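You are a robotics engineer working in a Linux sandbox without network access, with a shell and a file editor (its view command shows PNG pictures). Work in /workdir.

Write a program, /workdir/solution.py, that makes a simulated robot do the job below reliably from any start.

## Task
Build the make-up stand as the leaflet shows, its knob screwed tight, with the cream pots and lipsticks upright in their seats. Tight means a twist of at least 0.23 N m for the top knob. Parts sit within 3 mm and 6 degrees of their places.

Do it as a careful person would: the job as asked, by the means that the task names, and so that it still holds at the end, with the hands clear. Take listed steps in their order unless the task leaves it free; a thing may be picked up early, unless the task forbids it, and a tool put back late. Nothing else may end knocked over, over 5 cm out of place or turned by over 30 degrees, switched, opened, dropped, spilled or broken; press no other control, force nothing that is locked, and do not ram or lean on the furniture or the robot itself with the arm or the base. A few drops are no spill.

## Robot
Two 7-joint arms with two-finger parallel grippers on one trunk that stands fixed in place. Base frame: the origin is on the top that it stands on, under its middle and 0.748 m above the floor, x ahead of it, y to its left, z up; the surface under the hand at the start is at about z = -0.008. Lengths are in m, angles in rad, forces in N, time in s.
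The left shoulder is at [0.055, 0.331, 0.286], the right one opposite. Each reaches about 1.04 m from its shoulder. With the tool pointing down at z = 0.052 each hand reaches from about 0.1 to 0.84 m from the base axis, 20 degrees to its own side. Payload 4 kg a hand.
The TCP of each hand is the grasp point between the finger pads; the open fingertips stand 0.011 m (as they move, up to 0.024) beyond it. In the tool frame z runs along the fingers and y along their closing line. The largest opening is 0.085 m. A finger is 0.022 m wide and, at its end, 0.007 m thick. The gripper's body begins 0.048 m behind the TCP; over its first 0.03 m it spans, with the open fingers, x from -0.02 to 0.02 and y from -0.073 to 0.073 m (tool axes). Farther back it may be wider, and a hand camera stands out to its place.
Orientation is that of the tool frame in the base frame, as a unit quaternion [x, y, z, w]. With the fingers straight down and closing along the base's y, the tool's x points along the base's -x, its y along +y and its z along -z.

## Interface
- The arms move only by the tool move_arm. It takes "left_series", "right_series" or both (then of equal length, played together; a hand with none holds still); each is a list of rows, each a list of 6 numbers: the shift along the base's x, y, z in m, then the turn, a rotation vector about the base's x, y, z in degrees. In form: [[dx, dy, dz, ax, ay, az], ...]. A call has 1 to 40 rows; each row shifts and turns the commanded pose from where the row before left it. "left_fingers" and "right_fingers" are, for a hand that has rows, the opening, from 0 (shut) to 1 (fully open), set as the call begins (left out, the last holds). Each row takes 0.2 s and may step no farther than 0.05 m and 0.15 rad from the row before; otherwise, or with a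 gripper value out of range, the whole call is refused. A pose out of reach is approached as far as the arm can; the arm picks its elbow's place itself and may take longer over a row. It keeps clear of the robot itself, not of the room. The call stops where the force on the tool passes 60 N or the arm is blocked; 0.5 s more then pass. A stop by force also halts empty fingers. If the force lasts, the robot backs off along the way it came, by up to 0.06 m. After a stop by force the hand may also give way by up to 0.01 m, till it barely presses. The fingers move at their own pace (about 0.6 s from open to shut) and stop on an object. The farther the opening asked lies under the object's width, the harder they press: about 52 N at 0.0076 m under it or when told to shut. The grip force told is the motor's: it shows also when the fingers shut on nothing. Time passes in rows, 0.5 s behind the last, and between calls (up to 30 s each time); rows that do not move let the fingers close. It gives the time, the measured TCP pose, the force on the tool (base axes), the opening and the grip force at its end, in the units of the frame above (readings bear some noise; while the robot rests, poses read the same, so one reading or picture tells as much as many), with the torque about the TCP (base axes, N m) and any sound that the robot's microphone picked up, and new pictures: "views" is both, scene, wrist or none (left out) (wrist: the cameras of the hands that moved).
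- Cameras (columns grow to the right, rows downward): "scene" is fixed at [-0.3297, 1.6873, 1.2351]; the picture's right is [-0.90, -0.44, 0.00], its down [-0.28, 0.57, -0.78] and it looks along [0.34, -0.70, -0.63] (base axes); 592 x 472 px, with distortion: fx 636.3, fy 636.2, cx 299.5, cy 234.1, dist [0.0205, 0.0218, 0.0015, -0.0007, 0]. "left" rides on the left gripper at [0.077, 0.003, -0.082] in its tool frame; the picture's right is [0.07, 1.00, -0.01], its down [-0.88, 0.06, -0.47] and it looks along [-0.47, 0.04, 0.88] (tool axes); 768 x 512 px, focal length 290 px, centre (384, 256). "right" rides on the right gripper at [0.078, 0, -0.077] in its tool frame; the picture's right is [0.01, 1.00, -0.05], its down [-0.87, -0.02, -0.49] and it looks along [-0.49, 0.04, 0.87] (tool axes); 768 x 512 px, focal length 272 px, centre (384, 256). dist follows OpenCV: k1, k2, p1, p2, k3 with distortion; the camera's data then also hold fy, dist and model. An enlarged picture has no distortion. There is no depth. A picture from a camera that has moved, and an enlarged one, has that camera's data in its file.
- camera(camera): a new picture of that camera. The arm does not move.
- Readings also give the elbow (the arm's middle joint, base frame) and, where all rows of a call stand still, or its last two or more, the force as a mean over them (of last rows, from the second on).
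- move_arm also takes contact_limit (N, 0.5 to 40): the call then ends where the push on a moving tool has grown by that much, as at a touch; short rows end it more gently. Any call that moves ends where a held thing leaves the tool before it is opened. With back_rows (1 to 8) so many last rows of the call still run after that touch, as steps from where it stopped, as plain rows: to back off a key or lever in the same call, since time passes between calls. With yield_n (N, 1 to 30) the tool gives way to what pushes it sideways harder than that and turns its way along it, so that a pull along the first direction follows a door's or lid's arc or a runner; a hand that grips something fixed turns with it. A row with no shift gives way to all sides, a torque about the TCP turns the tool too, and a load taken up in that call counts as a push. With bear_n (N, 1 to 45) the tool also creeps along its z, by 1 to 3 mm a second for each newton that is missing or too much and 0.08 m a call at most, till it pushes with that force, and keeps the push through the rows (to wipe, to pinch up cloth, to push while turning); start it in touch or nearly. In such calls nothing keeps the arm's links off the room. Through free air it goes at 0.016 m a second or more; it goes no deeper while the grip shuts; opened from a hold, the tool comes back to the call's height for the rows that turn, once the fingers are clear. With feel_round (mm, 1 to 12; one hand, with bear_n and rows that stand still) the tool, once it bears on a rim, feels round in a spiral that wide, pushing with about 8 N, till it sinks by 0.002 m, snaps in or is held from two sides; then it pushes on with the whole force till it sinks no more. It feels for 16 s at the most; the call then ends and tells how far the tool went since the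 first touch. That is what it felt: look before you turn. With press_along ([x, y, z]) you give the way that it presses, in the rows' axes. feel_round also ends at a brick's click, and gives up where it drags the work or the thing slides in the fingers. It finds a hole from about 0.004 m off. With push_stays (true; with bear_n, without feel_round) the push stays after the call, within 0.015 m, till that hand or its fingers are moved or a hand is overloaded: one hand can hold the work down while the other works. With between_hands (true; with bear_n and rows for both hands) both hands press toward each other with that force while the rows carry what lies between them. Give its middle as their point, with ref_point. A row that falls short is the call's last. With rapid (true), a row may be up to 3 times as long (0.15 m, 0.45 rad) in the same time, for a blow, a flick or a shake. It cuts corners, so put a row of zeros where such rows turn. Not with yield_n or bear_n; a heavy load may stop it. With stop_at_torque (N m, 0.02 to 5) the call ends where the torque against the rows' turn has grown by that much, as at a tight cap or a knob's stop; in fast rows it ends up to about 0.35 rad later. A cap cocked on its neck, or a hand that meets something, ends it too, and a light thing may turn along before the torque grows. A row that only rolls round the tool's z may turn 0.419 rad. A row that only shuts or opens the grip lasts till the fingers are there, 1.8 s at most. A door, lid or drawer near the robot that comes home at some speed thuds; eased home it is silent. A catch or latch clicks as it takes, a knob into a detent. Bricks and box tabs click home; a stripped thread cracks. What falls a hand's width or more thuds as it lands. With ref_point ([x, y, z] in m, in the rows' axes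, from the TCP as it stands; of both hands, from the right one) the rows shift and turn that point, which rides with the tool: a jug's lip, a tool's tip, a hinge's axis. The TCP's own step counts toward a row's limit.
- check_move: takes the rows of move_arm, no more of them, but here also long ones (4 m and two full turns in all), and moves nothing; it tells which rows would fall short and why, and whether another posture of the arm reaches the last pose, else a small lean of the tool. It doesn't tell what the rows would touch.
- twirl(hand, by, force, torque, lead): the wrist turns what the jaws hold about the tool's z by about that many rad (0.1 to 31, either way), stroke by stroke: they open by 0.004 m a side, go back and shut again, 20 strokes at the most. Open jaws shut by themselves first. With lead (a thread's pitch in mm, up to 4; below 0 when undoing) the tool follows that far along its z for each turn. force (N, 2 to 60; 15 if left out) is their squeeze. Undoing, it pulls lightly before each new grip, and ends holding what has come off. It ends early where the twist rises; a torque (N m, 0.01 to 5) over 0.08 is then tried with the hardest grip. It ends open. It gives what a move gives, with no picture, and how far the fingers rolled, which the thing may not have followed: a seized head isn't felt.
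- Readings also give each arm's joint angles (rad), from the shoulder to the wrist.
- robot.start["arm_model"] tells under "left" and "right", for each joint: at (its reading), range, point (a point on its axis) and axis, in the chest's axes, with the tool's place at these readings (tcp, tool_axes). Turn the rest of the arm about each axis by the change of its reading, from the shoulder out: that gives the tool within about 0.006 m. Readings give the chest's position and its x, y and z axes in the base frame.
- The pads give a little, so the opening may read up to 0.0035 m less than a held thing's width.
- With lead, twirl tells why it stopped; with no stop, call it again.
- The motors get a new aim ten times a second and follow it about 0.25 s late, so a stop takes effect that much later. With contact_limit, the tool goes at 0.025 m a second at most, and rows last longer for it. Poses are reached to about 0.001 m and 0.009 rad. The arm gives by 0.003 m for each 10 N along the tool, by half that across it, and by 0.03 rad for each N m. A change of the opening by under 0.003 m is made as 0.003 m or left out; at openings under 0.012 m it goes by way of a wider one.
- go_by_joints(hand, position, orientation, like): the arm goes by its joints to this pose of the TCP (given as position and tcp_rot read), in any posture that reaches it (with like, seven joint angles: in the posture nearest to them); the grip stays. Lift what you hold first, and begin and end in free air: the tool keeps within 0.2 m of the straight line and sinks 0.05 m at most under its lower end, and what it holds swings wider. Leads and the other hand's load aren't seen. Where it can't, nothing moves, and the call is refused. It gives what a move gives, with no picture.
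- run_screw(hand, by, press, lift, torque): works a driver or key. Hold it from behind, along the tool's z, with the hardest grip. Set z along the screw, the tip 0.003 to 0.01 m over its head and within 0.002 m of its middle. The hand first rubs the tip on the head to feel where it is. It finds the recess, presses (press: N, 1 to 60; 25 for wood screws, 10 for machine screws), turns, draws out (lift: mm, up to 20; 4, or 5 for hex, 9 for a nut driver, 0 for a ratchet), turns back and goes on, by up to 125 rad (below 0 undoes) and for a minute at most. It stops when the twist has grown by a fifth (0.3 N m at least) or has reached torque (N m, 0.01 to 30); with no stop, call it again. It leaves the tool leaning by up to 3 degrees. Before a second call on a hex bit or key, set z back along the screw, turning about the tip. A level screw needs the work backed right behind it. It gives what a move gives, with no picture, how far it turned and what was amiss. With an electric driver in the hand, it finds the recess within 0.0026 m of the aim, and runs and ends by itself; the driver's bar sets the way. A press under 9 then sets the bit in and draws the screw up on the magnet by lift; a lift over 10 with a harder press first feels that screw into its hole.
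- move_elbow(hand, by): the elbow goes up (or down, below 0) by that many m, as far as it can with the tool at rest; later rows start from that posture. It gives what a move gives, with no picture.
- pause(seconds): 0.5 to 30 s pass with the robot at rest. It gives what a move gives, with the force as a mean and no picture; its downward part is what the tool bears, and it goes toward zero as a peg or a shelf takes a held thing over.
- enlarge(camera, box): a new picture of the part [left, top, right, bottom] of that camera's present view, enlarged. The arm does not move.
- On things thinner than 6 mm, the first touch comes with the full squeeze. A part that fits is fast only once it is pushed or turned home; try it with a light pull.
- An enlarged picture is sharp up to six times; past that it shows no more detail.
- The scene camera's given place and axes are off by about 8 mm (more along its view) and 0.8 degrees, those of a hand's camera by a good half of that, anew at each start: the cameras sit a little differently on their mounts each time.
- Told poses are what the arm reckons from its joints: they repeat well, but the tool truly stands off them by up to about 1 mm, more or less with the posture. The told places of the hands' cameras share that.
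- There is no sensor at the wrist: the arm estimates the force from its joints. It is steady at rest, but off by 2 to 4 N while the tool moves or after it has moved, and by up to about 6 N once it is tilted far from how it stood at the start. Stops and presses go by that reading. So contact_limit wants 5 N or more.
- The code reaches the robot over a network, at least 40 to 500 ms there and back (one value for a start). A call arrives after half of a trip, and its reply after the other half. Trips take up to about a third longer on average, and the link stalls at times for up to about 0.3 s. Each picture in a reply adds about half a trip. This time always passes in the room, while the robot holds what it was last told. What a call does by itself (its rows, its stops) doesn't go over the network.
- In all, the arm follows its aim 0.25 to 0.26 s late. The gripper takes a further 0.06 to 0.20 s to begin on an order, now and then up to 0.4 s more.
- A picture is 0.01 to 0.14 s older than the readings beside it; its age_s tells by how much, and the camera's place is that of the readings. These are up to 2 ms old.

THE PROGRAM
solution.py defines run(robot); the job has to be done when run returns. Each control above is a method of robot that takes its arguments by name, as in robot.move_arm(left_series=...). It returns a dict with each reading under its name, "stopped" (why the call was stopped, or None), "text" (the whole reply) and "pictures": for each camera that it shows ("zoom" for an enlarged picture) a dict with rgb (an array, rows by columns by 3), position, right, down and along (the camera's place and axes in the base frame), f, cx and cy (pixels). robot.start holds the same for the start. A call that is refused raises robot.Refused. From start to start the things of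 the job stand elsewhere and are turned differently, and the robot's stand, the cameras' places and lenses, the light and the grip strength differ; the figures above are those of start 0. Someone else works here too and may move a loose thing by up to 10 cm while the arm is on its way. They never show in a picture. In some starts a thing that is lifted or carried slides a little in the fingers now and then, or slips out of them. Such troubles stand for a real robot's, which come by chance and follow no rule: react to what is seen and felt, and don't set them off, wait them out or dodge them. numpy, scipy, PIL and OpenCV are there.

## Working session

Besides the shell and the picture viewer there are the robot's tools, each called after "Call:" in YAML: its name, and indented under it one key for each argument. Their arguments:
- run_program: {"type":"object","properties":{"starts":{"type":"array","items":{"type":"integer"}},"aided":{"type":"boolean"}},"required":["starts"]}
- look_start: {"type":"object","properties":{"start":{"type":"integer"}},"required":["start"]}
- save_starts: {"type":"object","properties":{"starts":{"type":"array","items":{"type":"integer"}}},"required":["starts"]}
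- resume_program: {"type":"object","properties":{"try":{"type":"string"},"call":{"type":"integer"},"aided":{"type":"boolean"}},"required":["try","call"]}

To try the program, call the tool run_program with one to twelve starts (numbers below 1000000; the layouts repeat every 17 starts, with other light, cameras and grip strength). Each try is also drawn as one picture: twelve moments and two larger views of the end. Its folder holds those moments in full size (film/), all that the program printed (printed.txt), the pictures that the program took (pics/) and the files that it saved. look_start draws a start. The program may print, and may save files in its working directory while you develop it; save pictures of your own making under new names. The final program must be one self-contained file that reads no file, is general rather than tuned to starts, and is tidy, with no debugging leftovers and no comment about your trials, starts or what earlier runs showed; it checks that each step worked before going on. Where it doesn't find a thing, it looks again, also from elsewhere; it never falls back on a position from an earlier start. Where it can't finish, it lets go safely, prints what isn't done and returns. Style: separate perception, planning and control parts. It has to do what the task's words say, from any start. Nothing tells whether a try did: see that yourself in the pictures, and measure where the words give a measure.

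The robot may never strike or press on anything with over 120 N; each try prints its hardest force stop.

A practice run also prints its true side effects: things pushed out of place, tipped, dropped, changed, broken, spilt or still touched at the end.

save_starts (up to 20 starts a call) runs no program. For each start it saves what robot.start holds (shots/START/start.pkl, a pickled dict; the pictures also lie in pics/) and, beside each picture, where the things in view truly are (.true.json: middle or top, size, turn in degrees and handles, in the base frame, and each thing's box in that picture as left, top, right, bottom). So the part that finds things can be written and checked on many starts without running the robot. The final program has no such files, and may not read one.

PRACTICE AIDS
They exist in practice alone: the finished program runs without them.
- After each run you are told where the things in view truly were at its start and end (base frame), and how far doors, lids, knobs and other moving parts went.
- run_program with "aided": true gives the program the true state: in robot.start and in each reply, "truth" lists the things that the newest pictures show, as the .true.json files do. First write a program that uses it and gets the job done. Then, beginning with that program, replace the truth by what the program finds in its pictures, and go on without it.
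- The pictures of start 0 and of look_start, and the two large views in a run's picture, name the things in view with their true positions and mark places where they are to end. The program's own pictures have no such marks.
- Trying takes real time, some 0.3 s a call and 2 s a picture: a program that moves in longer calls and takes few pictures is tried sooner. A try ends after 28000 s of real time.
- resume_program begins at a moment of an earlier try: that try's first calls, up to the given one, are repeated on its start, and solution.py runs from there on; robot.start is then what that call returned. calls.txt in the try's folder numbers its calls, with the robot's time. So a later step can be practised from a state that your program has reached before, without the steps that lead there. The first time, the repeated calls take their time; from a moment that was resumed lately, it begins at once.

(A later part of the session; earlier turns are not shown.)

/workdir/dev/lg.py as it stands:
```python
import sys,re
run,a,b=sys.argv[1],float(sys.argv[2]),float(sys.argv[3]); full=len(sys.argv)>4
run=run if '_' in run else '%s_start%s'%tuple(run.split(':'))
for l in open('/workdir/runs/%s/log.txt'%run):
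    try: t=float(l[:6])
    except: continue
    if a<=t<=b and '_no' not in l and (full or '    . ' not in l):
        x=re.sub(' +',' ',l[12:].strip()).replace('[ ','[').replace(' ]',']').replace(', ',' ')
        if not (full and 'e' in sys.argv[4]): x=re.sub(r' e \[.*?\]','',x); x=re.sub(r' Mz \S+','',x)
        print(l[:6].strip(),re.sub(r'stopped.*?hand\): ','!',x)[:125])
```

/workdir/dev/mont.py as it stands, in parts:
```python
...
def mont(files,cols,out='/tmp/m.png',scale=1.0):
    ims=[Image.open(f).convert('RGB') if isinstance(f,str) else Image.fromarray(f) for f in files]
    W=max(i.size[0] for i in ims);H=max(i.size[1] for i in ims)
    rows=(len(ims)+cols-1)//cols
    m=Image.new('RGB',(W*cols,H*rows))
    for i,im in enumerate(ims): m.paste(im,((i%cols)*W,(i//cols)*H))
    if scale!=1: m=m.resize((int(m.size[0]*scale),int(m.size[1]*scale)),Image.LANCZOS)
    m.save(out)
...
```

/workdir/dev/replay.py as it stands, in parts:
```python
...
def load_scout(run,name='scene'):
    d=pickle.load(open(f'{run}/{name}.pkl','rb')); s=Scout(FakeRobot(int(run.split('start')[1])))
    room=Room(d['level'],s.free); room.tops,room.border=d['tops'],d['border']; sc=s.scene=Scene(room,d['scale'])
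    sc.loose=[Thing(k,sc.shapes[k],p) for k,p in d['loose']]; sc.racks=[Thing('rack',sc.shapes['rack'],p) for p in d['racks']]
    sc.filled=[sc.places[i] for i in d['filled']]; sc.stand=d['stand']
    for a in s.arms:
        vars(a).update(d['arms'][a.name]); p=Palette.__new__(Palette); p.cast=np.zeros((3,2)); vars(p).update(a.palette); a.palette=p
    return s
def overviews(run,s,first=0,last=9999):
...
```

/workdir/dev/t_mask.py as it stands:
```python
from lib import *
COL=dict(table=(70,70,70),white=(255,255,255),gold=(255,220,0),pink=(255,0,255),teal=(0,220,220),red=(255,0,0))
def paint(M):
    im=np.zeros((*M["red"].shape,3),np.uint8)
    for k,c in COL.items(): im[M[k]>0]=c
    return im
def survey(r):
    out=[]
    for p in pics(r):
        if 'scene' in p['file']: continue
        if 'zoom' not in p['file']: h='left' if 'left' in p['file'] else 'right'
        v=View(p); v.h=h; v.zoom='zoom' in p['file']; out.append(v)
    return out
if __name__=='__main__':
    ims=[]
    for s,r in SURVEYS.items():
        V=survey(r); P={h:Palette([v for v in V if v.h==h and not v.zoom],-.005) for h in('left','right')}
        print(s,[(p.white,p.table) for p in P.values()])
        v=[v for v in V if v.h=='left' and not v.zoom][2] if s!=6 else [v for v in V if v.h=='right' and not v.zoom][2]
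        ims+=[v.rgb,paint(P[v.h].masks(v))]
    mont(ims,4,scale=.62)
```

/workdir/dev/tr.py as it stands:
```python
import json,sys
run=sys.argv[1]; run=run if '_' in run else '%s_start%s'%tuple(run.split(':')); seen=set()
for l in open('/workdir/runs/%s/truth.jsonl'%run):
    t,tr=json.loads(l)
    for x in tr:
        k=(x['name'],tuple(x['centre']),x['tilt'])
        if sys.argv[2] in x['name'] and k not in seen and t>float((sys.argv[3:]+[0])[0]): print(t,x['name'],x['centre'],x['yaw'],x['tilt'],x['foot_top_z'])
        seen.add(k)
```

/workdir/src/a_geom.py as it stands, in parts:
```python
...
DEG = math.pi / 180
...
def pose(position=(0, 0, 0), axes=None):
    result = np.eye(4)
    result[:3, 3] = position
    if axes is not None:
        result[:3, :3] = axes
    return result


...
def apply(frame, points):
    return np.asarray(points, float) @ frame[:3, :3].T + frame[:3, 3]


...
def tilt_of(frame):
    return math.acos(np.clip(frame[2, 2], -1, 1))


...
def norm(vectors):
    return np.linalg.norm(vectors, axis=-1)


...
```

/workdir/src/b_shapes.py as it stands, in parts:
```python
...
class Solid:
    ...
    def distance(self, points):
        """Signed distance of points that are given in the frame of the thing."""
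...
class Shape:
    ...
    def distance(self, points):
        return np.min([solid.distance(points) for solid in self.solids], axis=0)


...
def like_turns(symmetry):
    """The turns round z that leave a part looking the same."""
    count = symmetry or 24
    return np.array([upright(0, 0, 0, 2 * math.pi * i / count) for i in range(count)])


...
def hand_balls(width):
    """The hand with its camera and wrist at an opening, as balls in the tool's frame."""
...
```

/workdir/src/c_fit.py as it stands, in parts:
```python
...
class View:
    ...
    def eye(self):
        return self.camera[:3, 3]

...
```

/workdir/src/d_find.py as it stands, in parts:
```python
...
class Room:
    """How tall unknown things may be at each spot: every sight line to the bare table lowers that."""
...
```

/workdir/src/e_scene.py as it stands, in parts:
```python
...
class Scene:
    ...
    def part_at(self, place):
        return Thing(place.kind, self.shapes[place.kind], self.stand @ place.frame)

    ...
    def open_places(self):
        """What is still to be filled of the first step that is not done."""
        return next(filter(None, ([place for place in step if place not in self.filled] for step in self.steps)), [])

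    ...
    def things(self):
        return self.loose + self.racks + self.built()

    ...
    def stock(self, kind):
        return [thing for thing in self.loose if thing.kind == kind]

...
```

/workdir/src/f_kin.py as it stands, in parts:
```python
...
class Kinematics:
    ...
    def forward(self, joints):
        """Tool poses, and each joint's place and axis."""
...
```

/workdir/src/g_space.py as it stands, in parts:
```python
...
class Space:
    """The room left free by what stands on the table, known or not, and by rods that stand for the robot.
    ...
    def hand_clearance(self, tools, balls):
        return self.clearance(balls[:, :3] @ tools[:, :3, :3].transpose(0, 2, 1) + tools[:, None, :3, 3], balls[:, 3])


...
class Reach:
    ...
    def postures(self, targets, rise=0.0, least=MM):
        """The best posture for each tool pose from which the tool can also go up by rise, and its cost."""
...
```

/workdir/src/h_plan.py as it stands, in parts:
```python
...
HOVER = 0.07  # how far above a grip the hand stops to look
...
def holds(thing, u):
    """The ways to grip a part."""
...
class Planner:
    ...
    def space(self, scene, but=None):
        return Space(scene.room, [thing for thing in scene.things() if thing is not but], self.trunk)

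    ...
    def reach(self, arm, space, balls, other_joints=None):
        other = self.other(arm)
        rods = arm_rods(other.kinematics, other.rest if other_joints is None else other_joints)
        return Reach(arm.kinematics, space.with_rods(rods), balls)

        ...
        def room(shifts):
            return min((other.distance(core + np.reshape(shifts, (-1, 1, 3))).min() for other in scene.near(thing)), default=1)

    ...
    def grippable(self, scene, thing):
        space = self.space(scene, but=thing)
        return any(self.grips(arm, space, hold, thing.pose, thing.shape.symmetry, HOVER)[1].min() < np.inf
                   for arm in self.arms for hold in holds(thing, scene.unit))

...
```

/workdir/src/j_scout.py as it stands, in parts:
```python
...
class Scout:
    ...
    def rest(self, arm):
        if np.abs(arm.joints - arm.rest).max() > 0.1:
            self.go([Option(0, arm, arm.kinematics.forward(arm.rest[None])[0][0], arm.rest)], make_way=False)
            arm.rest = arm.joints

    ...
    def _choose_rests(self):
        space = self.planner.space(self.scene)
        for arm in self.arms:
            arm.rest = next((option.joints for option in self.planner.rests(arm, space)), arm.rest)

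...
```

Call:
run_program:
  starts: [24,25,26,30,31,32,35]
  aided: true

```text
start 24: the program ran to its end; ended at 1274 s after 775 calls; force stops 0; side effects: none; picture: runs/032_start24/film.png
truly, at the start (base frame, m): stand foot middle [0.433, 0.1, 0.079], turned -73.0 degrees; large tier middle [0.52, 0.312, 0.01], turned -108.0 degrees; small tier middle [0.46, -0.275, 0.01], turned -100.0 degrees; square sleeve middle [0.527, 0.031, 0.033], turned -161.0 degrees; long divider middle [0.254, 0.254, 0.021], turned 9.0 degrees; long divider middle [0.269, 0.22, 0.021], turned 10.0 degrees; long divider middle [0.265, 0.182, 0.021], turned 9.0 degrees; long divider middle [0.27, 0.147, 0.021], turned 9.0 degrees; short divider middle [0.308, -0.179, 0.017], turned -16.0 degrees; short divider middle [0.298, -0.214, 0.017], turned -16.0 degrees; short divider middle [0.281, -0.247, 0.017], turned -14.0 degrees; short divider middle [0.278, -0.284, 0.017], turned -16.0 degrees; cream pot middle [0.444, -0.05, 0.014], turned 159.0 degrees; lipstick middle [0.26, -0.078, 0.031], turned 60.0 degrees; cream pot middle [0.49, -0.157, 0.014], turned -57.0 degrees; lipstick middle [0.209, -0.047, 0.031], turned -112.0 degrees
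truly, at the end (base frame, m): large tier middle [0.379, 0.002, 0.028], turned -92.0 degrees; small tier middle [0.379, 0.001, 0.134], turned -93.0 degrees; square sleeve middle [0.379, 0.001, 0.081], turned 176.0 degrees; long divider middle [0.323, 0.004, 0.038], turned 178.0 degrees; long divider middle [0.377, -0.055, 0.038], turned -92.0 degrees; long divider middle [0.381, 0.057, 0.038], turned 88.0 degrees; long divider middle [0.434, 0.0, 0.038], turned -2.0 degrees; short divider middle [0.336, 0.004, 0.14], turned -3.0 degrees; short divider middle [0.422, -0.001, 0.14], turned -3.0 degrees; short divider middle [0.381, 0.045, 0.14], turned 87.0 degrees; short divider middle [0.376, -0.042, 0.14], turned -93.0 degrees; cream pot middle [0.419, -0.041, 0.036], turned -128.0 degrees; lipstick middle [0.344, -0.031, 0.159], turned 81.0 degrees; cream pot middle [0.34, 0.045, 0.036], turned -157.0 degrees; lipstick middle [0.415, 0.033, 0.159], turned -87.0 degrees; cream pot middle [0.336, -0.038, 0.036], turned -110.0 degrees
t 1259 cpu 144 rss 365

start 25: the program ran to its end; ended at 1321 s after 797 calls; force stops 0; side effects: none; picture: runs/032_start25/film.png
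truly, at the start (base frame, m): stand foot middle [0.412, 0.388, 0.073], turned 119.0 degrees; large tier middle [0.527, 0.75, 0.008], turned -86.0 degrees; small tier middle [0.454, 0.146, 0.008], turned -120.0 degrees; square sleeve middle [0.358, 0.521, 0.029], turned 101.0 degrees; long divider middle [0.279, 0.837, 0.018], turned 33.0 degrees; long divider middle [0.297, 0.808, 0.018], turned 33.0 degrees; long divider middle [0.316, 0.78, 0.018], turned 33.0 degrees; long divider middle [0.335, 0.751, 0.018], turned 33.0 degrees; short divider middle [0.175, 0.226, 0.014], turned 27.0 degrees; short divider middle [0.191, 0.196, 0.014], turned 27.0 degrees; short divider middle [0.206, 0.165, 0.014], turned 27.0 degrees; short divider middle [0.221, 0.135, 0.014], turned 27.0 degrees; cream pot middle [0.183, 0.526, 0.012], turned -38.0 degrees; lipstick middle [0.154, 0.409, 0.028], turned 19.0 degrees; cream pot middle [0.261, 0.322, 0.012], turned -106.0 degrees; lipstick middle [0.21, 0.477, 0.028], turned -4.0 degrees
truly, at the end (base frame, m): large tier middle [0.403, 0.32, 0.025], turned -94.0 degrees; small tier middle [0.403, 0.32, 0.124], turned -95.0 degrees; square sleeve middle [0.403, 0.32, 0.075], turned 85.0 degrees; long divider middle [0.455, 0.316, 0.034], turned -5.0 degrees; long divider middle [0.35, 0.324, 0.034], turned -4.0 degrees; long divider middle [0.407, 0.372, 0.034], turned 86.0 degrees; long divider middle [0.399, 0.267, 0.034], turned -94.0 degrees; short divider middle [0.399, 0.28, 0.13], turned -95.0 degrees; short divider middle [0.407, 0.36, 0.13], turned -95.0 degrees; short divider middle [0.443, 0.316, 0.13], turned -5.0 degrees; short divider middle [0.364, 0.323, 0.13], turned -5.0 degrees; cream pot middle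 [0.366, 0.362, 0.032], turned -44.0 degrees; lipstick middle [0.437, 0.349, 0.148], turned 83.0 degrees; cream pot middle [0.361, 0.285, 0.032], turned 128.0 degrees; lipstick middle [0.369, 0.291, 0.148], turned 7.0 degrees; cream pot middle [0.438, 0.277, 0.032], turned -149.0 degrees
Trying again: no hand has room to move the short divider.
Trying again: no hand has room to move the short divider.
Trying again: no hand has room to move the short divider.
t 1304 cpu 185 rss 400

start 26: the program ran to its end; ended at 1036 s after 414 calls; force stops 0; side effects: none; picture: runs/032_start26/film.png
truly, at the start (base frame, m): stand foot middle [0.33, 0.122, 0.068], turned -58.0 degrees; large tier middle [0.477, 0.322, 0.004], turned -96.0 degrees; small tier middle [0.369, -0.307, 0.004], turned -66.0 degrees; square sleeve middle [0.136, -0.216, 0.025], turned 114.0 degrees; long divider middle [0.219, -0.236, 0.015], turned -7.0 degrees; long divider middle [0.207, -0.269, 0.015], turned 174.0 degrees; long divider middle [0.323, 0.315, 0.015], turned 2.0 degrees; long divider middle [0.199, -0.335, 0.015], turned -7.0 degrees; short divider middle [0.311, 0.382, 0.011], turned 1.0 degrees; short divider middle [0.321, 0.349, 0.011], turned -179.0 degrees; short divider middle [0.21, -0.303, 0.011], turned -8.0 degrees; short divider middle [0.324, 0.281, 0.011], turned 1.0 degrees; cream pot middle [0.135, -0.124, 0.008], turned -33.0 degrees; lipstick middle [0.267, -0.079, 0.024], turned 70.0 degrees; cream pot middle [0.415, -0.082, 0.008], turned -11.0 degrees; lipstick middle [0.191, 0.176, 0.024], turned -2.0 degrees
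truly, at the end (base frame, m): stand foot middle [0.33, 0.122, 0.068], turned -58.0 degrees; large tier middle [0.33, 0.121, 0.021], turned -147.0 degrees; small tier middle [0.369, -0.307, 0.004], turned -66.0 degrees; square sleeve middle [0.136, -0.216, 0.025], turned 114.0 degrees; long divider middle [0.302, 0.166, 0.031], turned 123.0 degrees; long divider middle [0.359, 0.078, 0.031], turned 123.0 degrees; long divider middle [0.374, 0.15, 0.031], turned 33.0 degrees; long divider middle [0.199, -0.336, 0.015], turned -7.0 degrees; short divider middle [0.311, 0.382, 0.011], turned 1.0 degrees; short divider middle [0.321, 0.349, 0.011], turned -179.0 degrees; short divider middle [0.21, -0.303, 0.011], turned -8.0 degrees; short divider middle [0.324, 0.281, 0.011], turned 1.0 degrees; cream pot middle [0.135, -0.124, 0.008], turned -33.0 degrees; lipstick middle [0.267, -0.079, 0.024], turned 70.0 degrees; cream pot middle [0.415, -0.082, 0.008], turned -11.0 degrees; lipstick middle [0.191, 0.176, 0.024], turned -2.0 degrees
Trying again: the views of the right camera do not agree.
Trying again: the long divider slipped out of the fingers.
Trying again: no hand has room to move the long divider.
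Trying again: no hand has room to move the long divider.
Trying again: no hand has room to move the long divider.
Trying again: no hand has room to move the long divider.
Trying again: no hand has room to move the long divider.
Trying again: no hand has room to move the long divider.
Trying again: the long divider needs another grip than it seemed to.
Not done: 1 x long divider, 4 x pot, 1 x sleeve, 1 x small tier, 4 x short divider, 1 x knob, 4 x lipstick, tightening the knob
t 1036 cpu 364 rss 538

start 30: the program ran to its end; ended at 1587 s after 835 calls; force stops 0; side effects: none; picture: runs/032_start30/film.png
truly, at the start (base frame, m): stand foot middle [0.358, -0.029, 0.082], turned 15.0 degrees; large tier middle [0.456, 0.356, 0.009], turned -83.0 degrees; small tier middle [0.387, -0.25, 0.009], turned -74.0 degrees; square sleeve middle [0.501, -0.096, 0.033], turned 119.0 degrees; long divider middle [0.211, 0.426, 0.02], turned -5.0 degrees; long divider middle [0.207, 0.388, 0.02], turned -5.0 degrees; long divider middle [0.204, 0.349, 0.02], turned -5.0 degrees; long divider middle [0.201, 0.311, 0.02], turned -5.0 degrees; short divider middle [0.211, -0.116, 0.016], turned 6.0 degrees; short divider middle [0.215, -0.154, 0.016], turned 6.0 degrees; short divider middle [0.216, -0.194, 0.016], turned 6.0 degrees; short divider middle [0.223, -0.231, 0.016], turned 6.0 degrees; cream pot middle [0.321, 0.175, 0.013], turned 58.0 degrees; lipstick middle [0.201, 0.023, 0.031], turned -28.0 degrees; cream pot middle [0.218, 0.231, 0.013], turned 106.0 degrees; lipstick middle [0.212, 0.065, 0.031], turned -76.0 degrees
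truly, at the end (base frame, m): large tier middle [0.326, 0.0, 0.028], turned -95.0 degrees; small tier middle [0.325, 0.0, 0.141], turned -6.0 degrees; square sleeve middle [0.325, 0.0, 0.084], turned 175.0 degrees; long divider middle [0.33, 0.06, 0.039], turned 85.0 degrees; long divider middle [0.266, 0.005, 0.039], turned 175.0 degrees; long divider middle [0.321, -0.06, 0.039], turned -95.0 degrees; long divider middle [0.385, -0.005, 0.039], turned -5.0 degrees; short divider middle [0.28, 0.005, 0.147], turned -6.0 degrees; short divider middle [0.37, -0.004, 0.147], turned -6.0 degrees; short divider middle [0.321, -0.045, 0.147], turned 84.0 degrees; short divider middle [0.33, 0.046, 0.147], turned 84.0 degrees; cream pot middle [0.374, 0.041, 0.037], turned 47.0 degrees; lipstick middle [0.364, 0.031, 0.168], turned -15.0 degrees; cream pot middle [0.278, -0.041, 0.037], turned -6.0 degrees; lipstick middle [0.286, -0.033, 0.168], turned -92.0 degrees; cream pot middle [0.285, 0.048, 0.037], turned 152.0 degrees
Trying again: the large tier is no longer where it was.
t 1564 cpu 156 rss 347

start 31: the program ran to its end; ended at 1361 s after 768 calls; force stops 0; side effects: none; picture: runs/032_start31/film.png
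truly, at the start (base frame, m): stand foot middle [0.256, -0.138, 0.075], turned 168.0 degrees; large tier middle [0.497, -0.494, 0.012], turned -97.0 degrees; small tier middle [0.481, 0.148, 0.012], turned -175.0 degrees; square sleeve middle [0.223, -0.256, 0.033], turned -137.0 degrees; long divider middle [0.213, 0.204, 0.022], turned 33.0 degrees; long divider middle [0.224, 0.172, 0.022], turned 32.0 degrees; long divider middle [0.249, 0.148, 0.022], turned 33.0 degrees; long divider middle [0.268, 0.121, 0.022], turned 33.0 degrees; short divider middle [0.303, -0.357, 0.019], turned 12.0 degrees; short divider middle [0.31, -0.389, 0.019], turned 12.0 degrees; short divider middle [0.316, -0.422, 0.019], turned 12.0 degrees; short divider middle [0.323, -0.454, 0.019], turned 12.0 degrees; cream pot middle [0.386, -0.181, 0.016], turned 66.0 degrees; lipstick middle [0.458, -0.274, 0.032], turned 11.0 degrees; cream pot middle [0.172, -0.402, 0.016], turned -89.0 degrees; lipstick middle [0.091, -0.186, 0.032], turned -150.0 degrees
truly, at the end (base frame, m): large tier middle [0.256, -0.136, 0.029], turned -16.0 degrees; small tier middle [0.257, -0.136, 0.126], turned 164.0 degrees; square sleeve middle [0.257, -0.136, 0.077], turned 164.0 degrees; long divider middle [0.27, -0.087, 0.038], turned -106.0 degrees; long divider middle [0.306, -0.15, 0.038], turned -16.0 degrees; long divider middle [0.206, -0.122, 0.038], turned 164.0 degrees; long divider middle [0.242, -0.185, 0.038], turned -106.0 degrees; short divider middle [0.267, -0.097, 0.131], turned 74.0 degrees; short divider middle [0.246, -0.173, 0.131], turned 74.0 degrees; short divider middle [0.219, -0.125, 0.131], turned -16.0 degrees; short divider middle [0.295, -0.146, 0.131],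 turned -16.0 degrees; cream pot middle [0.21, -0.162, 0.036], turned 82.0 degrees; lipstick middle [0.278, -0.174, 0.149], turned 22.0 degrees; cream pot middle [0.282, -0.183, 0.036], turned -104.0 degrees; lipstick middle [0.236, -0.098, 0.149], turned -128.0 degrees; cream pot middle [0.23, -0.089, 0.036], turned -36.0 degrees
Trying again: a small tier is no longer where it was.
t 1340 cpu 130 rss 355

start 32: the program ran to its end; ended at 1127 s after 799 calls; force stops 0; side effects: none; picture: runs/032_start32/film.png
truly, at the start (base frame, m): stand foot middle [0.306, -0.056, 0.071], turned -100.0 degrees; large tier middle [0.522, 0.184, 0.007], turned -106.0 degrees; small tier middle [0.389, -0.406, 0.007], turned -132.0 degrees; square sleeve middle [0.397, -0.278, 0.028], turned 171.0 degrees; long divider middle [0.207, -0.278, 0.017], turned -165.0 degrees; long divider middle [0.198, -0.245, 0.017], turned -165.0 degrees; long divider middle [0.368, 0.252, 0.017], turned -13.0 degrees; long divider middle [0.34, 0.154, 0.017], turned -12.0 degrees; short divider middle [0.189, -0.212, 0.013], turned 15.0 degrees; short divider middle [0.355, 0.221, 0.013], turned 168.0 degrees; short divider middle [0.216, -0.311, 0.013], turned -165.0 degrees; short divider middle [0.337, 0.19, 0.013], turned -12.0 degrees; cream pot middle [0.231, 0.159, 0.011], turned -24.0 degrees; lipstick middle [0.132, -0.182, 0.027], turned 107.0 degrees; cream pot middle [0.107, 0.123, 0.011], turned 172.0 degrees; lipstick middle [0.266, -0.387, 0.027], turned -8.0 degrees
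truly, at the end (base frame, m): large tier middle [0.306, -0.055, 0.024], turned -98.0 degrees; small tier middle [0.306, -0.054, 0.123], turned -99.0 degrees; square sleeve middle [0.306, -0.054, 0.073], turned 171.0 degrees; long divider middle [0.313, -0.004, 0.033], turned -98.0 degrees; long divider middle [0.358, -0.063, 0.033], turned 172.0 degrees; long divider middle [0.254, -0.047, 0.033], turned 172.0 degrees; long divider middle [0.299, -0.106, 0.033], turned -98.0 degrees; short divider middle [0.346, -0.061, 0.129], turned -9.0 degrees; short divider middle [0.3, -0.094, 0.129], turned 81.0 degrees; short divider middle [0.312, -0.015, 0.129], turned -99.0 degrees; short divider middle [0.266, -0.048, 0.129], turned -9.0 degrees; cream pot middle [0.273, -0.01, 0.031], turned 23.0 degrees; lipstick middle [0.343, -0.028, 0.146], turned 39.0 degrees; cream pot middle [0.339, -0.1, 0.031], turned -162.0 degrees; lipstick middle [0.332, -0.09, 0.146], turned 129.0 degrees; cream pot middle [0.35, -0.023, 0.031], turned 129.0 degrees
Trying again: a foot is no longer where it was.
t 1116 cpu 162 rss 391

start 35: the program ran to its end; ended at 1243 s after 858 calls; force stops 0; side effects: none; picture: runs/032_start35/film.png
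truly, at the start (base frame, m): stand foot middle [0.324, -0.04, 0.089], turned 172.0 degrees; large tier middle [0.457, 0.283, 0.015], turned -98.0 degrees; small tier middle [0.384, -0.31, 0.015], turned -88.0 degrees; square sleeve middle [0.214, 0.009, 0.039], turned 72.0 degrees; long divider middle [0.28, 0.222, 0.027], turned -4.0 degrees; long divider middle [0.286, 0.299, 0.027], turned -4.0 degrees; long divider middle [0.244, -0.286, 0.027], turned -178.0 degrees; long divider middle [0.241, -0.324, 0.027], turned 1.0 degrees; short divider middle [0.243, -0.248, 0.023], turned 1.0 degrees; short divider middle [0.283, 0.26, 0.023], turned 175.0 degrees; short divider middle [0.288, 0.337, 0.023], turned -5.0 degrees; short divider middle [0.245, -0.363, 0.023], turned 1.0 degrees; cream pot middle [0.329, 0.139, 0.02], turned -175.0 degrees; lipstick middle [0.455, -0.141, 0.038], turned 8.0 degrees; cream pot middle [0.111, 0.136, 0.02], turned -75.0 degrees; lipstick middle [0.163, -0.12, 0.038], turned 126.0 degrees
truly, at the end (base frame, m): large tier middle [0.299, 0.001, 0.035], turned -139.0 degrees; small tier middle [0.299, 0.002, 0.147], turned -48.0 degrees; square sleeve middle [0.298, 0.002, 0.091], turned 41.0 degrees; long divider middle [0.338, -0.044, 0.045], turned -49.0 degrees; long divider middle [0.254, -0.038, 0.045], turned 41.0 degrees; long divider middle [0.343, 0.041, 0.045], turned -139.0 degrees; long divider middle [0.26, 0.047, 0.045], turned 131.0 degrees; short divider middle [0.333, 0.033, 0.153], turned 42.0 degrees; short divider middle [0.269, 0.036, 0.153], turned 132.0 degrees; short divider middle [0.265, -0.028, 0.153], turned 42.0 degrees; short divider middle [0.33, -0.032, 0.153], turned -48.0 degrees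; cream pot middle [0.295, -0.061, 0.043], turned 156.0 degrees; lipstick middle [0.348, -0.001, 0.174], turned 24.0 degrees; cream pot middle [0.236, 0.006, 0.043], turned -73.0 degrees; lipstick middle [0.249, 0.004, 0.174], turned 136.0 degrees; cream pot middle [0.303, 0.064, 0.043], turned 38.0 degrees
Trying again: a knob is no longer where it was.
Trying again: a knob is no longer where it was.
Trying again: a knob is no longer where it was.
Trying again: no hand has room to move the short divider.
Trying again: no hand has room to move the short divider.
Trying again: no hand has room to move the short divider.
t 1230 cpu 185 rss 370
```

```bash
cd /workdir; for s in 25 26 35; do echo == $s; grep "TROUBLE\|SET DOWN\|SHOVE\|calibrated\|SITE" runs/032_start$s/log.txt | sed 's/np.float64//g' | cut -c1-150; done; python dev/lg.py 032:26 0 130 | grep cal; python dev/lg.py 032:26 900 1040 | grep -v "stand\|held"; python dev/tr.py 032:26 long 800
```

```text
== 25
 139.9  22.5 calibrated left 7 {'left': (0.38222023269885846)} 0.94862178340025 -0.006700129481390234 [ 0.504 -0.331  0.013  4.29  -8.111 -5.153]
 212.4  36.0 calibrated right 7 {'left': (0.3822211251539763), 'right': (0.3218945557275956)} 0.948597855405401 -0.006688309395246358 [-2.018 -1.552  
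 265.6 119.2 SITE [ 0.4    0.32  -0.007] 0.0
 308.8 120.4 SET DOWN left foot [ 0.4    0.32  -0.007]
 901.7 166.9 TROUBLE no hand has room to move the short divider
 901.7 167.1 TROUBLE no hand has room to move the short divider
 901.7 167.3 TROUBLE no hand has room to move the short divider
== 26
  86.0  14.6 calibrated left 7 {'left': (0.3735655064848166)} 0.9376726406007916 -0.009971093958148226 [-2.779 -0.058  5.328  0.296 -5.404  4.019]
 150.7  35.1 calibrated right 0 {'left': (0.3735655064848166)} 0.9376726406007916 0.007228736998700796 [0. 0. 0. 0. 0. 0.]
 150.7  35.1 TROUBLE the views of the right camera do not agree
 316.4  64.3 calibrated left 7 {'left': (0.46902458647592365)} 0.9389961584830759 -0.009898180774444676 [-2.764 -0.026  4.839  0.376 -5.538  3.883]
 395.8  77.7 calibrated right 7 {'left': (0.48335539076313155), 'right': (0.6085296010508148)} 0.940263030722785 -0.010033230396665972 [ 2.757  1.45  
 720.9 336.8 SITE [ 0.33   0.121 -0.01 ] -2.5427115798546356
 953.1 351.4 TROUBLE the long divider slipped out of the fingers
1013.5 359.0 TROUBLE no hand has room to move the long divider
1013.5 359.8 TROUBLE no hand has room to move the long divider
1013.5 360.6 TROUBLE no hand has room to move the long divider
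1013.5 361.5 TROUBLE no hand has room to move the long divider
1013.5 362.3 TROUBLE no hand has room to move the long divider
1013.5 363.1 TROUBLE no hand has room to move the long divider
1031.2 363.6 TROUBLE the long divider needs another grip than it seemed to
== 35
  66.8  15.5 calibrated left 7 {'left': (0.45042478483005804)} 1.0686490390237782 -0.0019004219474827294 [-2.475 -3.449  4.386 -3.947  3.418 -2.584]
 130.7  28.6 calibrated right 7 {'left': (0.45196731897292863), 'right': (0.49337141114558225)} 1.0681444581059494 -0.0014909240916965135 [-5.998  0.2
 186.6 100.8 SITE [ 0.3    0.    -0.001] 0.7853981633974484
 235.7 103.1 SET DOWN right sleeve [ 0.19   0.15  -0.001]
 259.3 104.6 SET DOWN right foot [ 0.3    0.    -0.001]
 291.4 107.6 SET DOWN right pot [ 0.16   0.24  -0.001]
 486.7 126.0 TROUBLE a knob is no longer where it was
 512.4 132.3 TROUBLE a knob is no longer where it was
 537.7 138.6 TROUBLE a knob is no longer where it was
 830.0 165.9 TROUBLE no hand has room to move the short divider
 830.0 166.1 TROUBLE no hand has room to move the short divider
 830.0 166.2 TROUBLE no hand has room to move the short divider
22.0 FIT 001 cal large tier q 0.96 w 0.90 n 1666 [-3.4 3.9 5.8 -0.3 0.2 0.1]
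33.7 FIT 002 cal large tier q 0.97 w 0.95 n 1710 [8.4 -9.9 1.7 -0.2 -0.4 -0.2]
43.5 FIT 003 cal large tier q 0.94 w 0.89 n 1679 [0.3 2.9 0.9 -0.1 -0.1 0.1]
53.5 FIT 004 cal large tier q 0.96 w 0.94 n 1658 [0.2 1.3 -0.5 -0.1 -0.1 0.1]
61.6 FIT 005 cal large tier q 0.91 w 0.86 n 1605 [-0.1 -0.2 0.1 -0.1 0.1 -0.]
76.2 FIT 006 cal large tier q 0.96 w 0.94 n 1705 [0.4 0.2 0.3 -0.1 -0.1 0.]
86.0 FIT 007 cal large tier q 0.96 w 0.94 n 1797 [0.3 -0.6 0.1 -0.1 -0.1 -0.]
86.0 calibrated left 7 {'left': np.float64(0.3735655064848166)} 0.9376726406007916 -0.009971093958148226 [-2.779 -0.058 5.328 0.29
107.5 FIT 008 cal small tier q 0.16 w 0.08 n 1197 [9.2 -18.1 -15.7 -0.2 2.1 -0.1]
116.0 FIT 009 cal small tier q 0.24 w 0.13 n 1183 [10.9 -2.7 -12.6 1.4 3.4 -1.]
120.5 FIT 010 cal small tier q 0.17 w 0.06 n 1182 [11.9 -4.3 -15. 1.5 2.4 -2.5]
130.0 FIT 011 cal small tier q 0.06 w 0.05 n 1167 [-13.3 -5.4 -6.9 -3.6 -1.1 -1.7]
917.7 FIT 055 slid long divider q 0.98 w 0.98 n 321 [0.2 -1. -1.8 1.9 0.6 -0.1]
922.6 DOWN long divider 0 0 off [0.6 -0.2 1.2 -0.1 0.3 -0.1]
928.6 FIT 059 left long divider q 0.91 w 0.82 n 619 [0.4 0.6 -0.4 0.4 -0.2 0.]
928.6 LEFT long divider off [0.5 0.7 -0.4 0.4 -0.2 0.]
928.6 PICK right long divider [0.219 -0.236 0.015] cost 1.3 lean 20
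941.1 FIT 060 find long divider q 0.99 w 0.92 n 637 [-0.5 0.1 -1.2 -0.7 0. 0.2]
943.5 FIT 061 find long divider q 0.97 w 0.97 n 280 [-0.3 0.3 0. -0. 0. 0.1]
949.1 INSERT right long divider 3
953.1 TROUBLE the long divider slipped out of the fingers
962.4 search 0 {'long divider': 1} 0 0
969.6 search 2 {'long divider': 1} 0 2
973.1 search 4 {} 0 0
973.1 found long divider [0.286 -0.223 0.01] yaw -178 tilt 0.7 [np.float64(0.93)]
973.1 PICK right long divider [0.286 -0.223 0.01] cost 0.8 lean 20
984.8 FIT 064 find long divider q 0.98 w 0.55 n 760 [-0.8 0.5 -0.7 -0.1 0.4 0.]
987.9 FIT 065 find long divider q 0.99 w 0.99 n 339 [-0.5 0.3 -0. -0. 0. 0.]
994.4 INSERT right long divider 3
1007.9 DOWN long divider 0 0 off [0.2 -0. -0.1 -0. -0.2 -0.]
1013.5 FIT 069 left long divider q 0.92 w 0.85 n 641 [0.2 0.3 -0.4 -0.4 0.2 0.]
1013.5 LEFT long divider off [0.2 0.1 -0.4 -0.4 0.2 0.]
1013.5 TROUBLE no hand has room to move the long divider
1013.5 TROUBLE no hand has room to move the long divider
1013.5 TROUBLE no hand has room to move the long divider
1013.5 TROUBLE no hand has room to move the long divider
1013.5 TROUBLE no hand has room to move the long divider
1013.5 TROUBLE no hand has room to move the long divider
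1013.5 PICK right long divider [0.2 -0.336 0.017] cost 4.9 lean 20
1031.2 FIT 070 find long divider q 0.95 w 0.91 n 635 [-0.4 -0.4 -2.4 0.9 -0.9 1.]
1031.2 TROUBLE the long divider needs another grip than it seemed to
1035.9 END False
869.3 long divider [0.374, 0.15, 0.031] 33.0 0 [0.011, 0.05]
936.4 long divider [0.359, 0.078, 0.031] 123.0 0 [0.011, 0.05]
936.4 long divider [0.199, -0.336, 0.015] -7.0 0 [-0.005, 0.034]
958.8 long divider [0.285, -0.223, 0.01] 2.0 0 [-0.01, 0.03]
1027.3 long divider [0.302, 0.166, 0.031] 123.0 1 [0.011, 0.05]
```

```bash
cd /workdir/dev; grep -h "PICK.*long" ../runs/031_start26/log.txt ../runs/026_start213/log.txt| cut -c14-; grep -h "PICK.*short" ../runs/032_start[23]5/log.txt| cut -c14-; grep -h discs ../runs/032_start26/log.txt | sed 's/np.float64//g;s/array//g'| cut -c1-220; cat > why.py <<'EOF'
from replay import *
def why(s,t):
    sc,P=s.scene,s.planner; sp=P.space(sc,but=t); print(t.kind,t.middle,'tilt %.1f'%(tilt_of(t.pose)/DEG),'base %.1f'%((t.pose[2,3]-sc.room.level)*1e3),'grippable',P.grippable(sc,t))
    for h in holds(t,sc.unit):
        tools=(t.pose@like_turns(t.shape.symmetry)@h.grasps[:,None]).reshape(-1,4,4); B=hand_balls(h.opening)
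        c=sp.hand_clearance(tools,B)
        for i in np.argsort(-c)[:4]:
            cb=np.array([sp.hand_clearance(tools[i:i+1],b[None])[0] for b in B]); b=B[cb.argmin()]; p=apply(tools[i],b[:3])
            near=min([o for o in sc.things() if o is not t],key=lambda o:o.distance(p))
            print('  lean %.0f clear %.1f ball'%(180-tilt_of(tools[i])/DEG,c[i]*1e3),b,'at',p,near.kind,'%.1f'%((near.distance(p)-b[3])*1e3),[round(P.reach(a,sp,B).postures(tools[i:i+1],HOVER,-.02)[1][0],1) for a in s.arms])
if __name__=='__main__':
  for a in sys.argv[1:]:
    r,n,k=a.split(':'); s=load_scout('/workdir/runs/%s_start%s'%(r,n),'trouble'+k); sc=s.scene; pl=sc.open_places()
    print('==',a,'places',[s.planner.grippable(sc,sc.part_at(p)) for p in pl])
    for t in sc.stock(pl[0].kind): why(s,t)
EOF
python why.py 032:26:3 032:25:1 032:35:4
```

```text
PICK left long divider [ 0.208 -0.269  0.015] cost 1.2 lean 20
PICK left long divider [ 0.219 -0.236  0.015] cost 1.7 lean 0
PICK left long divider [0.321 0.315 0.017] cost 1.1 lean 20
PICK left long divider [ 0.2   -0.336  0.015] cost 2.9 lean 10
PICK right long divider [0.323 0.315 0.015] cost 1.0 lean 10
PICK right long divider [ 0.219 -0.235  0.014] cost 3.0 lean 20
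PICK right long divider [ 0.207 -0.264  0.02 ] cost 1.4 lean 30
PICK right long divider [ 0.205 -0.27   0.013] cost 2.1 lean 30
PICK left long divider [ 0.197 -0.335  0.014] cost 3.8 lean 10
PICK right short divider [0.175 0.225 0.014] cost 2.6 lean 20
PICK right short divider [0.206 0.165 0.015] cost 2.9 lean 30
PICK right short divider [0.19  0.192 0.011] cost 3.3 lean 30
PICK left short divider [0.219 0.131 0.008] cost 4.4 lean 30
PICK right short divider [0.283 0.261 0.021] cost 1.4 lean 10
PICK right short divider [0.288 0.338 0.021] cost 1.8 lean 10
PICK right short divider [ 0.245 -0.364  0.022] cost 4.7 lean 10
PICK right short divider [ 0.243 -0.248  0.015] cost 3.4 lean 30
   3.2   3.5 discs [('large tier', ([ 0.471,  0.322, -0.006]), np.float32(0.93474424)), ('foot', ([0.326, 0.12 , 0.003]), np.float32(0.9167907)), ('small tier', ([ 0.364, -0.283,  0.024]), np.float32(0.8748838))]
 150.7  35.1 discs []
 176.9  36.5 discs [('foot', ([ 0.33 ,  0.121, -0.005]), np.float32(0.9226977)), ('large tier', ([ 0.475,  0.322, -0.   ]), np.float32(0.92124426))]
 180.8  37.5 discs [('foot', ([ 0.33 ,  0.121, -0.005]), np.float32(0.9226977)), ('large tier', ([ 0.476,  0.32 , -0.   ]), np.float32(0.92124426))]
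 184.7  40.3 discs [('foot', ([ 0.33 ,  0.122, -0.001]), np.float32(0.9226977)), ('large tier', ([ 0.474,  0.319, -0.001]), np.float32(0.92124426))]
 191.7  42.2 discs [('foot', ([0.328, 0.125, 0.001]), np.float32(0.9168837)), ('large tier', ([ 0.474,  0.319, -0.001]), np.float32(0.92124426))]
 196.6  43.1 discs [('foot', ([0.328, 0.125, 0.001]), np.float32(0.9168837)), ('large tier', ([ 0.473,  0.324, -0.001]), np.float32(0.92124426))]
 201.5  44.1 discs [('foot', ([0.328, 0.125, 0.001]), np.float32(0.9168837)), ('large tier', ([ 0.477,  0.324, -0.001]), np.float32(0.92124426))]
 207.8  45.5 discs [('foot', ([0.328, 0.125, 0.001]), np.float32(0.9168837)), ('large tier', ([ 0.477,  0.321, -0.005]), np.float32(0.93045354))]
 212.3  46.3 discs [('foot', ([0.328, 0.125, 0.001]), np.float32(0.9168837)), ('large tier', ([ 0.476,  0.323, -0.005]), np.float32(0.9314302))]
 216.0  47.1 discs [('foot', ([0.328, 0.125, 0.001]), np.float32(0.9168837)), ('large tier', ([ 0.476,  0.323, -0.005]), np.float32(0.9314302))]
 221.8  47.4 discs [('foot', ([0.328, 0.125, 0.001]), np.float32(0.9168837)), ('large tier', ([ 0.476,  0.323, -0.005]), np.float32(0.9314302))]
 234.7  48.7 discs [('foot', ([0.328, 0.125, 0.001]), np.float32(0.9168837)), ('large tier', ([ 0.476,  0.323, -0.005]), np.float32(0.9314302))]
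 237.8  49.8 discs [('foot', ([0.327, 0.121, 0.002]), np.float32(0.91106975)), ('large tier', ([ 0.476,  0.323, -0.005]), np.float32(0.9314302))]
 242.9  51.0 discs [('foot', ([0.332, 0.12 , 0.   ]), np.float32(0.9168837)), ('large tier', ([ 0.476,  0.323, -0.005]), np.float32(0.9314302))]
 248.5  51.7 discs [('foot', ([0.332, 0.12 , 0.   ]), np.float32(0.9168837)), ('large tier', ([ 0.476,  0.323, -0.005]), np.float32(0.9314302))]
 251.9  52.3 discs [('foot', ([0.332, 0.12 , 0.   ]), np.float32(0.9168837)), ('large tier', ([ 0.476,  0.323, -0.005]), np.float32(0.9314302)), ('small tier', ([ 0.37 , -0.306, -0.007]), np.float32(0.9414417))]
== 032:26:3 places [True]
long divider [ 0.2   -0.336  0.017] tilt 1.6 base 7.4 grippable False
  lean 11 clear 2.9 ball [ 0.005 -0.014  0.013  0.007] at [ 0.208 -0.322  0.032] short divider 10.1 [np.float64(inf), np.float64(inf)]
  lean 2 clear 2.6 ball [ 0.005 -0.014  0.013  0.007] at [ 0.208 -0.322  0.031] short divider 9.9 [np.float64(inf), np.float64(inf)]
  lean 11 clear -0.3 ball [ 0.085 -0.008 -0.096  0.016] at [ 0.138 -0.332  0.156] short divider 123.2 [np.float64(inf), np.float64(inf)]
  lean 21 clear -1.2 ball [-0.006 -0.05  -0.046  0.018] at [ 0.222 -0.387  0.089] rack 69.6 [np.float64(inf), np.float64(1.4)]
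== 032:25:1 places [True]
short divider [0.219 0.131 0.008] tilt 2.5 base -1.0 grippable False
  lean 40 clear 0.9 ball [-0.008  0.011  0.021  0.004] at [0.218 0.142 0.013] rack 0.9 [np.float64(0.4), np.float64(0.0)]
  lean 40 clear 0.9 ball [ 0.008 -0.011  0.021  0.004] at [0.218 0.142 0.013] rack 0.9 [np.float64(0.0), np.float64(0.0)]
  lean 30 clear 0.8 ball [ 0.008 -0.011  0.021  0.004] at [0.219 0.143 0.013] rack 0.7 [np.float64(0.1), np.float64(0.0)]
  lean 30 clear 0.8 ball [-0.008  0.011  0.021  0.004] at [0.219 0.143 0.013] rack 0.7 [np.float64(0.4), np.float64(0.0)]
== 032:35:4 places [True]
short divider [ 0.243 -0.248  0.015] tilt 0.3 base -1.8 grippable False
  lean 40 clear 0.9 ball [-0.008  0.011  0.021  0.004] at [ 0.247 -0.237  0.02 ] rack 0.8 [np.float64(0.0), np.float64(0.5)]
  lean 40 clear 0.9 ball [ 0.008 -0.011  0.021  0.004] at [ 0.247 -0.237  0.02 ] rack 0.8 [np.float64(0.0), np.float64(0.0)]
  lean 30 clear 0.8 ball [ 0.008 -0.011  0.021  0.004] at [ 0.248 -0.237  0.02 ] rack 0.7 [np.float64(0.0), np.float64(0.0)]
  lean 30 clear 0.8 ball [-0.008  0.011  0.021  0.004] at [ 0.248 -0.237  0.02 ] rack 0.7 [np.float64(0.0), np.float64(0.4)]
```

```bash
cd /workdir/dev; sed -n '/^def discs_in/,/^class Room/p' ../src/d_find.py; cat > tmp.py <<'EOF'
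from replay import *
I=[]
for run in sorted(glob.glob('/workdir/runs/03[12]*')):
    s=load_scout(run,'scene'); f=lambda:[round(math.degrees(math.atan2(*(a.kinematics.forward(a.rest[None])[0][0,:2,3]-a.kinematics.shoulder[:2])[::-1]))) for a in s.arms]
    b=f(); s._choose_rests(); print(run[-11:],b,f(),end=' | ')
for run,n in (('/workdir/runs/032_start26','trouble3'),('/workdir/runs/031_start26','scene')):
    s=load_scout(run,n); sc=s.scene; sp=s.planner.space(sc); H=sp.maps[...,0]*1e-4-sc.room.level; m=np.array([.2,-.336])
    c=((m-Room.CORNER)/Space.STEP).astype(int); W=H[c[0]-100:c[0]+100,c[1]-150:c[1]+150][::-1,::-1]
    I.append(cv2.resize(cv2.applyColorMap(np.uint8(np.sqrt(np.clip(W/.4,0,1))*255),cv2.COLORMAP_TURBO)[...,::-1],(768,512),interpolation=0))
V=overviews(run,s); I.append(min(V[::2],key=lambda v:norm(v.eye[:2]-m)).rgb)
mont(I,3,scale=.7)
EOF
python tmp.py
```

```text
def discs_in(view, level):
    """The tiers and the foot as far as a view shows them, each with the size that the kit seems to have."""
    for middle, _, length, width in blobs(view, view.masks["white or gold"], level + 0.018, 0.045):
        for kind, radius in DISC_RADII.items():
            scale = width / (radius * MM)
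            if abs(scale - 1) < 0.14 and length < 1.25 * width:
                disc = Thing(kind, kit_shapes(scale)[kind], upright(*middle[:2], level))
                disc = slide(turned(disc, range(0, 90, 5)), view, (), 5 * MM)
                fit = Fit(disc, [view], [0.01] * 3 + [0.01, 0.01, 0.1], reach=4 * MM, spacing=3 * MM)
                if fit.quality > 0.75:
                    yield disc.at(fit.pose), scale
                    break


class Calibration:
    """How the cameras sit on the hands, the kit's size and the table's height, from views of tiers at rest.

    It allows for small offsets in the readings of the joints.
    """

    NOISE = np.repeat([0.3 * MM, 0.002], 3)

    def __init__(self, scale):
        self.scale, self.corrections, self.targets, self.sightings, self.misses = scale, {}, {}, {}, {}

    def begin(self, hand, tier):
        self.corrections[hand], self.targets[hand], self.sightings[hand] = np.eye(4), tier.pose, []

    def add(self, hand, view, frame, screws):
        """Takes in the pose at which a view shows the hand's tier, with the screws of the arm's joints, and solves anew."""
        seen = inverse(view.camera) @ frame
        self.sightings[hand].append((view.told, screws[:6], seen[:3, 3] / self.scale, seen[:3, :3]))
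        start = [np.r_[target[:3, 3], yaw_of(target), np.zeros(12)] for target in self.targets.values()]
        self._adopt(least_squares(self._adopt, np.r_[self.scale, np.ravel(start)], loss="soft_l1", f_scale=2, x_scale=1e-3, ftol=1e-4).x)

    def _adopt(self, values):
        """Takes on values for the unknowns, and returns how badly they agree with what is seen and what is likely."""
        self.scale, costs = values[0], [(values[0] - 1) / 0.1]
        for hand, row in zip(self.targets, values[1:].reshape(-1, 16)):
            self.targets[hand], self.corrections[hand], errors = upright(*row[:4]), stepped(row[4:10]), []
            for told, screws, place, axes in self.sightings[hand]:
                camera = stepped(row[10:] @ screws) @ told
                errors += [difference(camera @ self.corrections[hand] @ pose(place * self.scale, axes), self.targets[hand]) / self.NOISE]
                costs += [(camera - told)[:3, 3] / 0.002]
            self.misses[hand] = np.sqrt(np.mean(np.square(errors)))
            costs += [*errors, row[2] / 0.01, row[4:] / 0.006]
        return np.hstack(costs)

    @property
    def level(self):
        return np.mean([target[2, 3] for target in self.targets.values()])

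    @classmethod
    def most_telling(cls, cameras, target, count):
        """The indices of those camera poses whose views of a target settle the unknowns best."""
        gains = []
        for camera in cameras:
            axes, ray = camera[:3, :3], target - camera[:3, 3]
            slopes = np.block([[axes, np.cross(axes.T, ray).T, ray[:, None], np.eye(3, 4)],
                               [np.zeros((3, 3)), axes, np.zeros((3, 4)), UP[:, None]]]) / cls.NOISE[:, None]
            gains.append(slopes.T @ slopes)
        known, chosen = np.eye(11) / 0.02 ** 2, []
        for _ in range(min(count, len(gains))):
            worth = np.linalg.slogdet(known + gains)[1]
            worth[chosen] = -np.inf
            chosen.append(worth.argmax())
            known = known + gains[chosen[-1]]
        return chosen


class Room:
031_start21 [60, -60] [60, -60] | 031_start22 [60, -30] [60, -60] | 031_start23 [-30, -60] [0, -60] | 031_start24 [60, -30] [60, -60] | 031_start25 [60, -30] [60, -30] | 031_start26 [60, -30] [60, -30] | 032_start24 [60, -30] [60, -60] | 032_start25 [60, -30] [60, -30] | 032_start26 [60, 0] [60, -60] | 032_start30 [60, -60] [60, -60] | 032_start31 [30, -60] [60, -60] | 032_start32 [30, -60] [60, -60] | 032_start35 [30, -60] [60, -60] | 
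```

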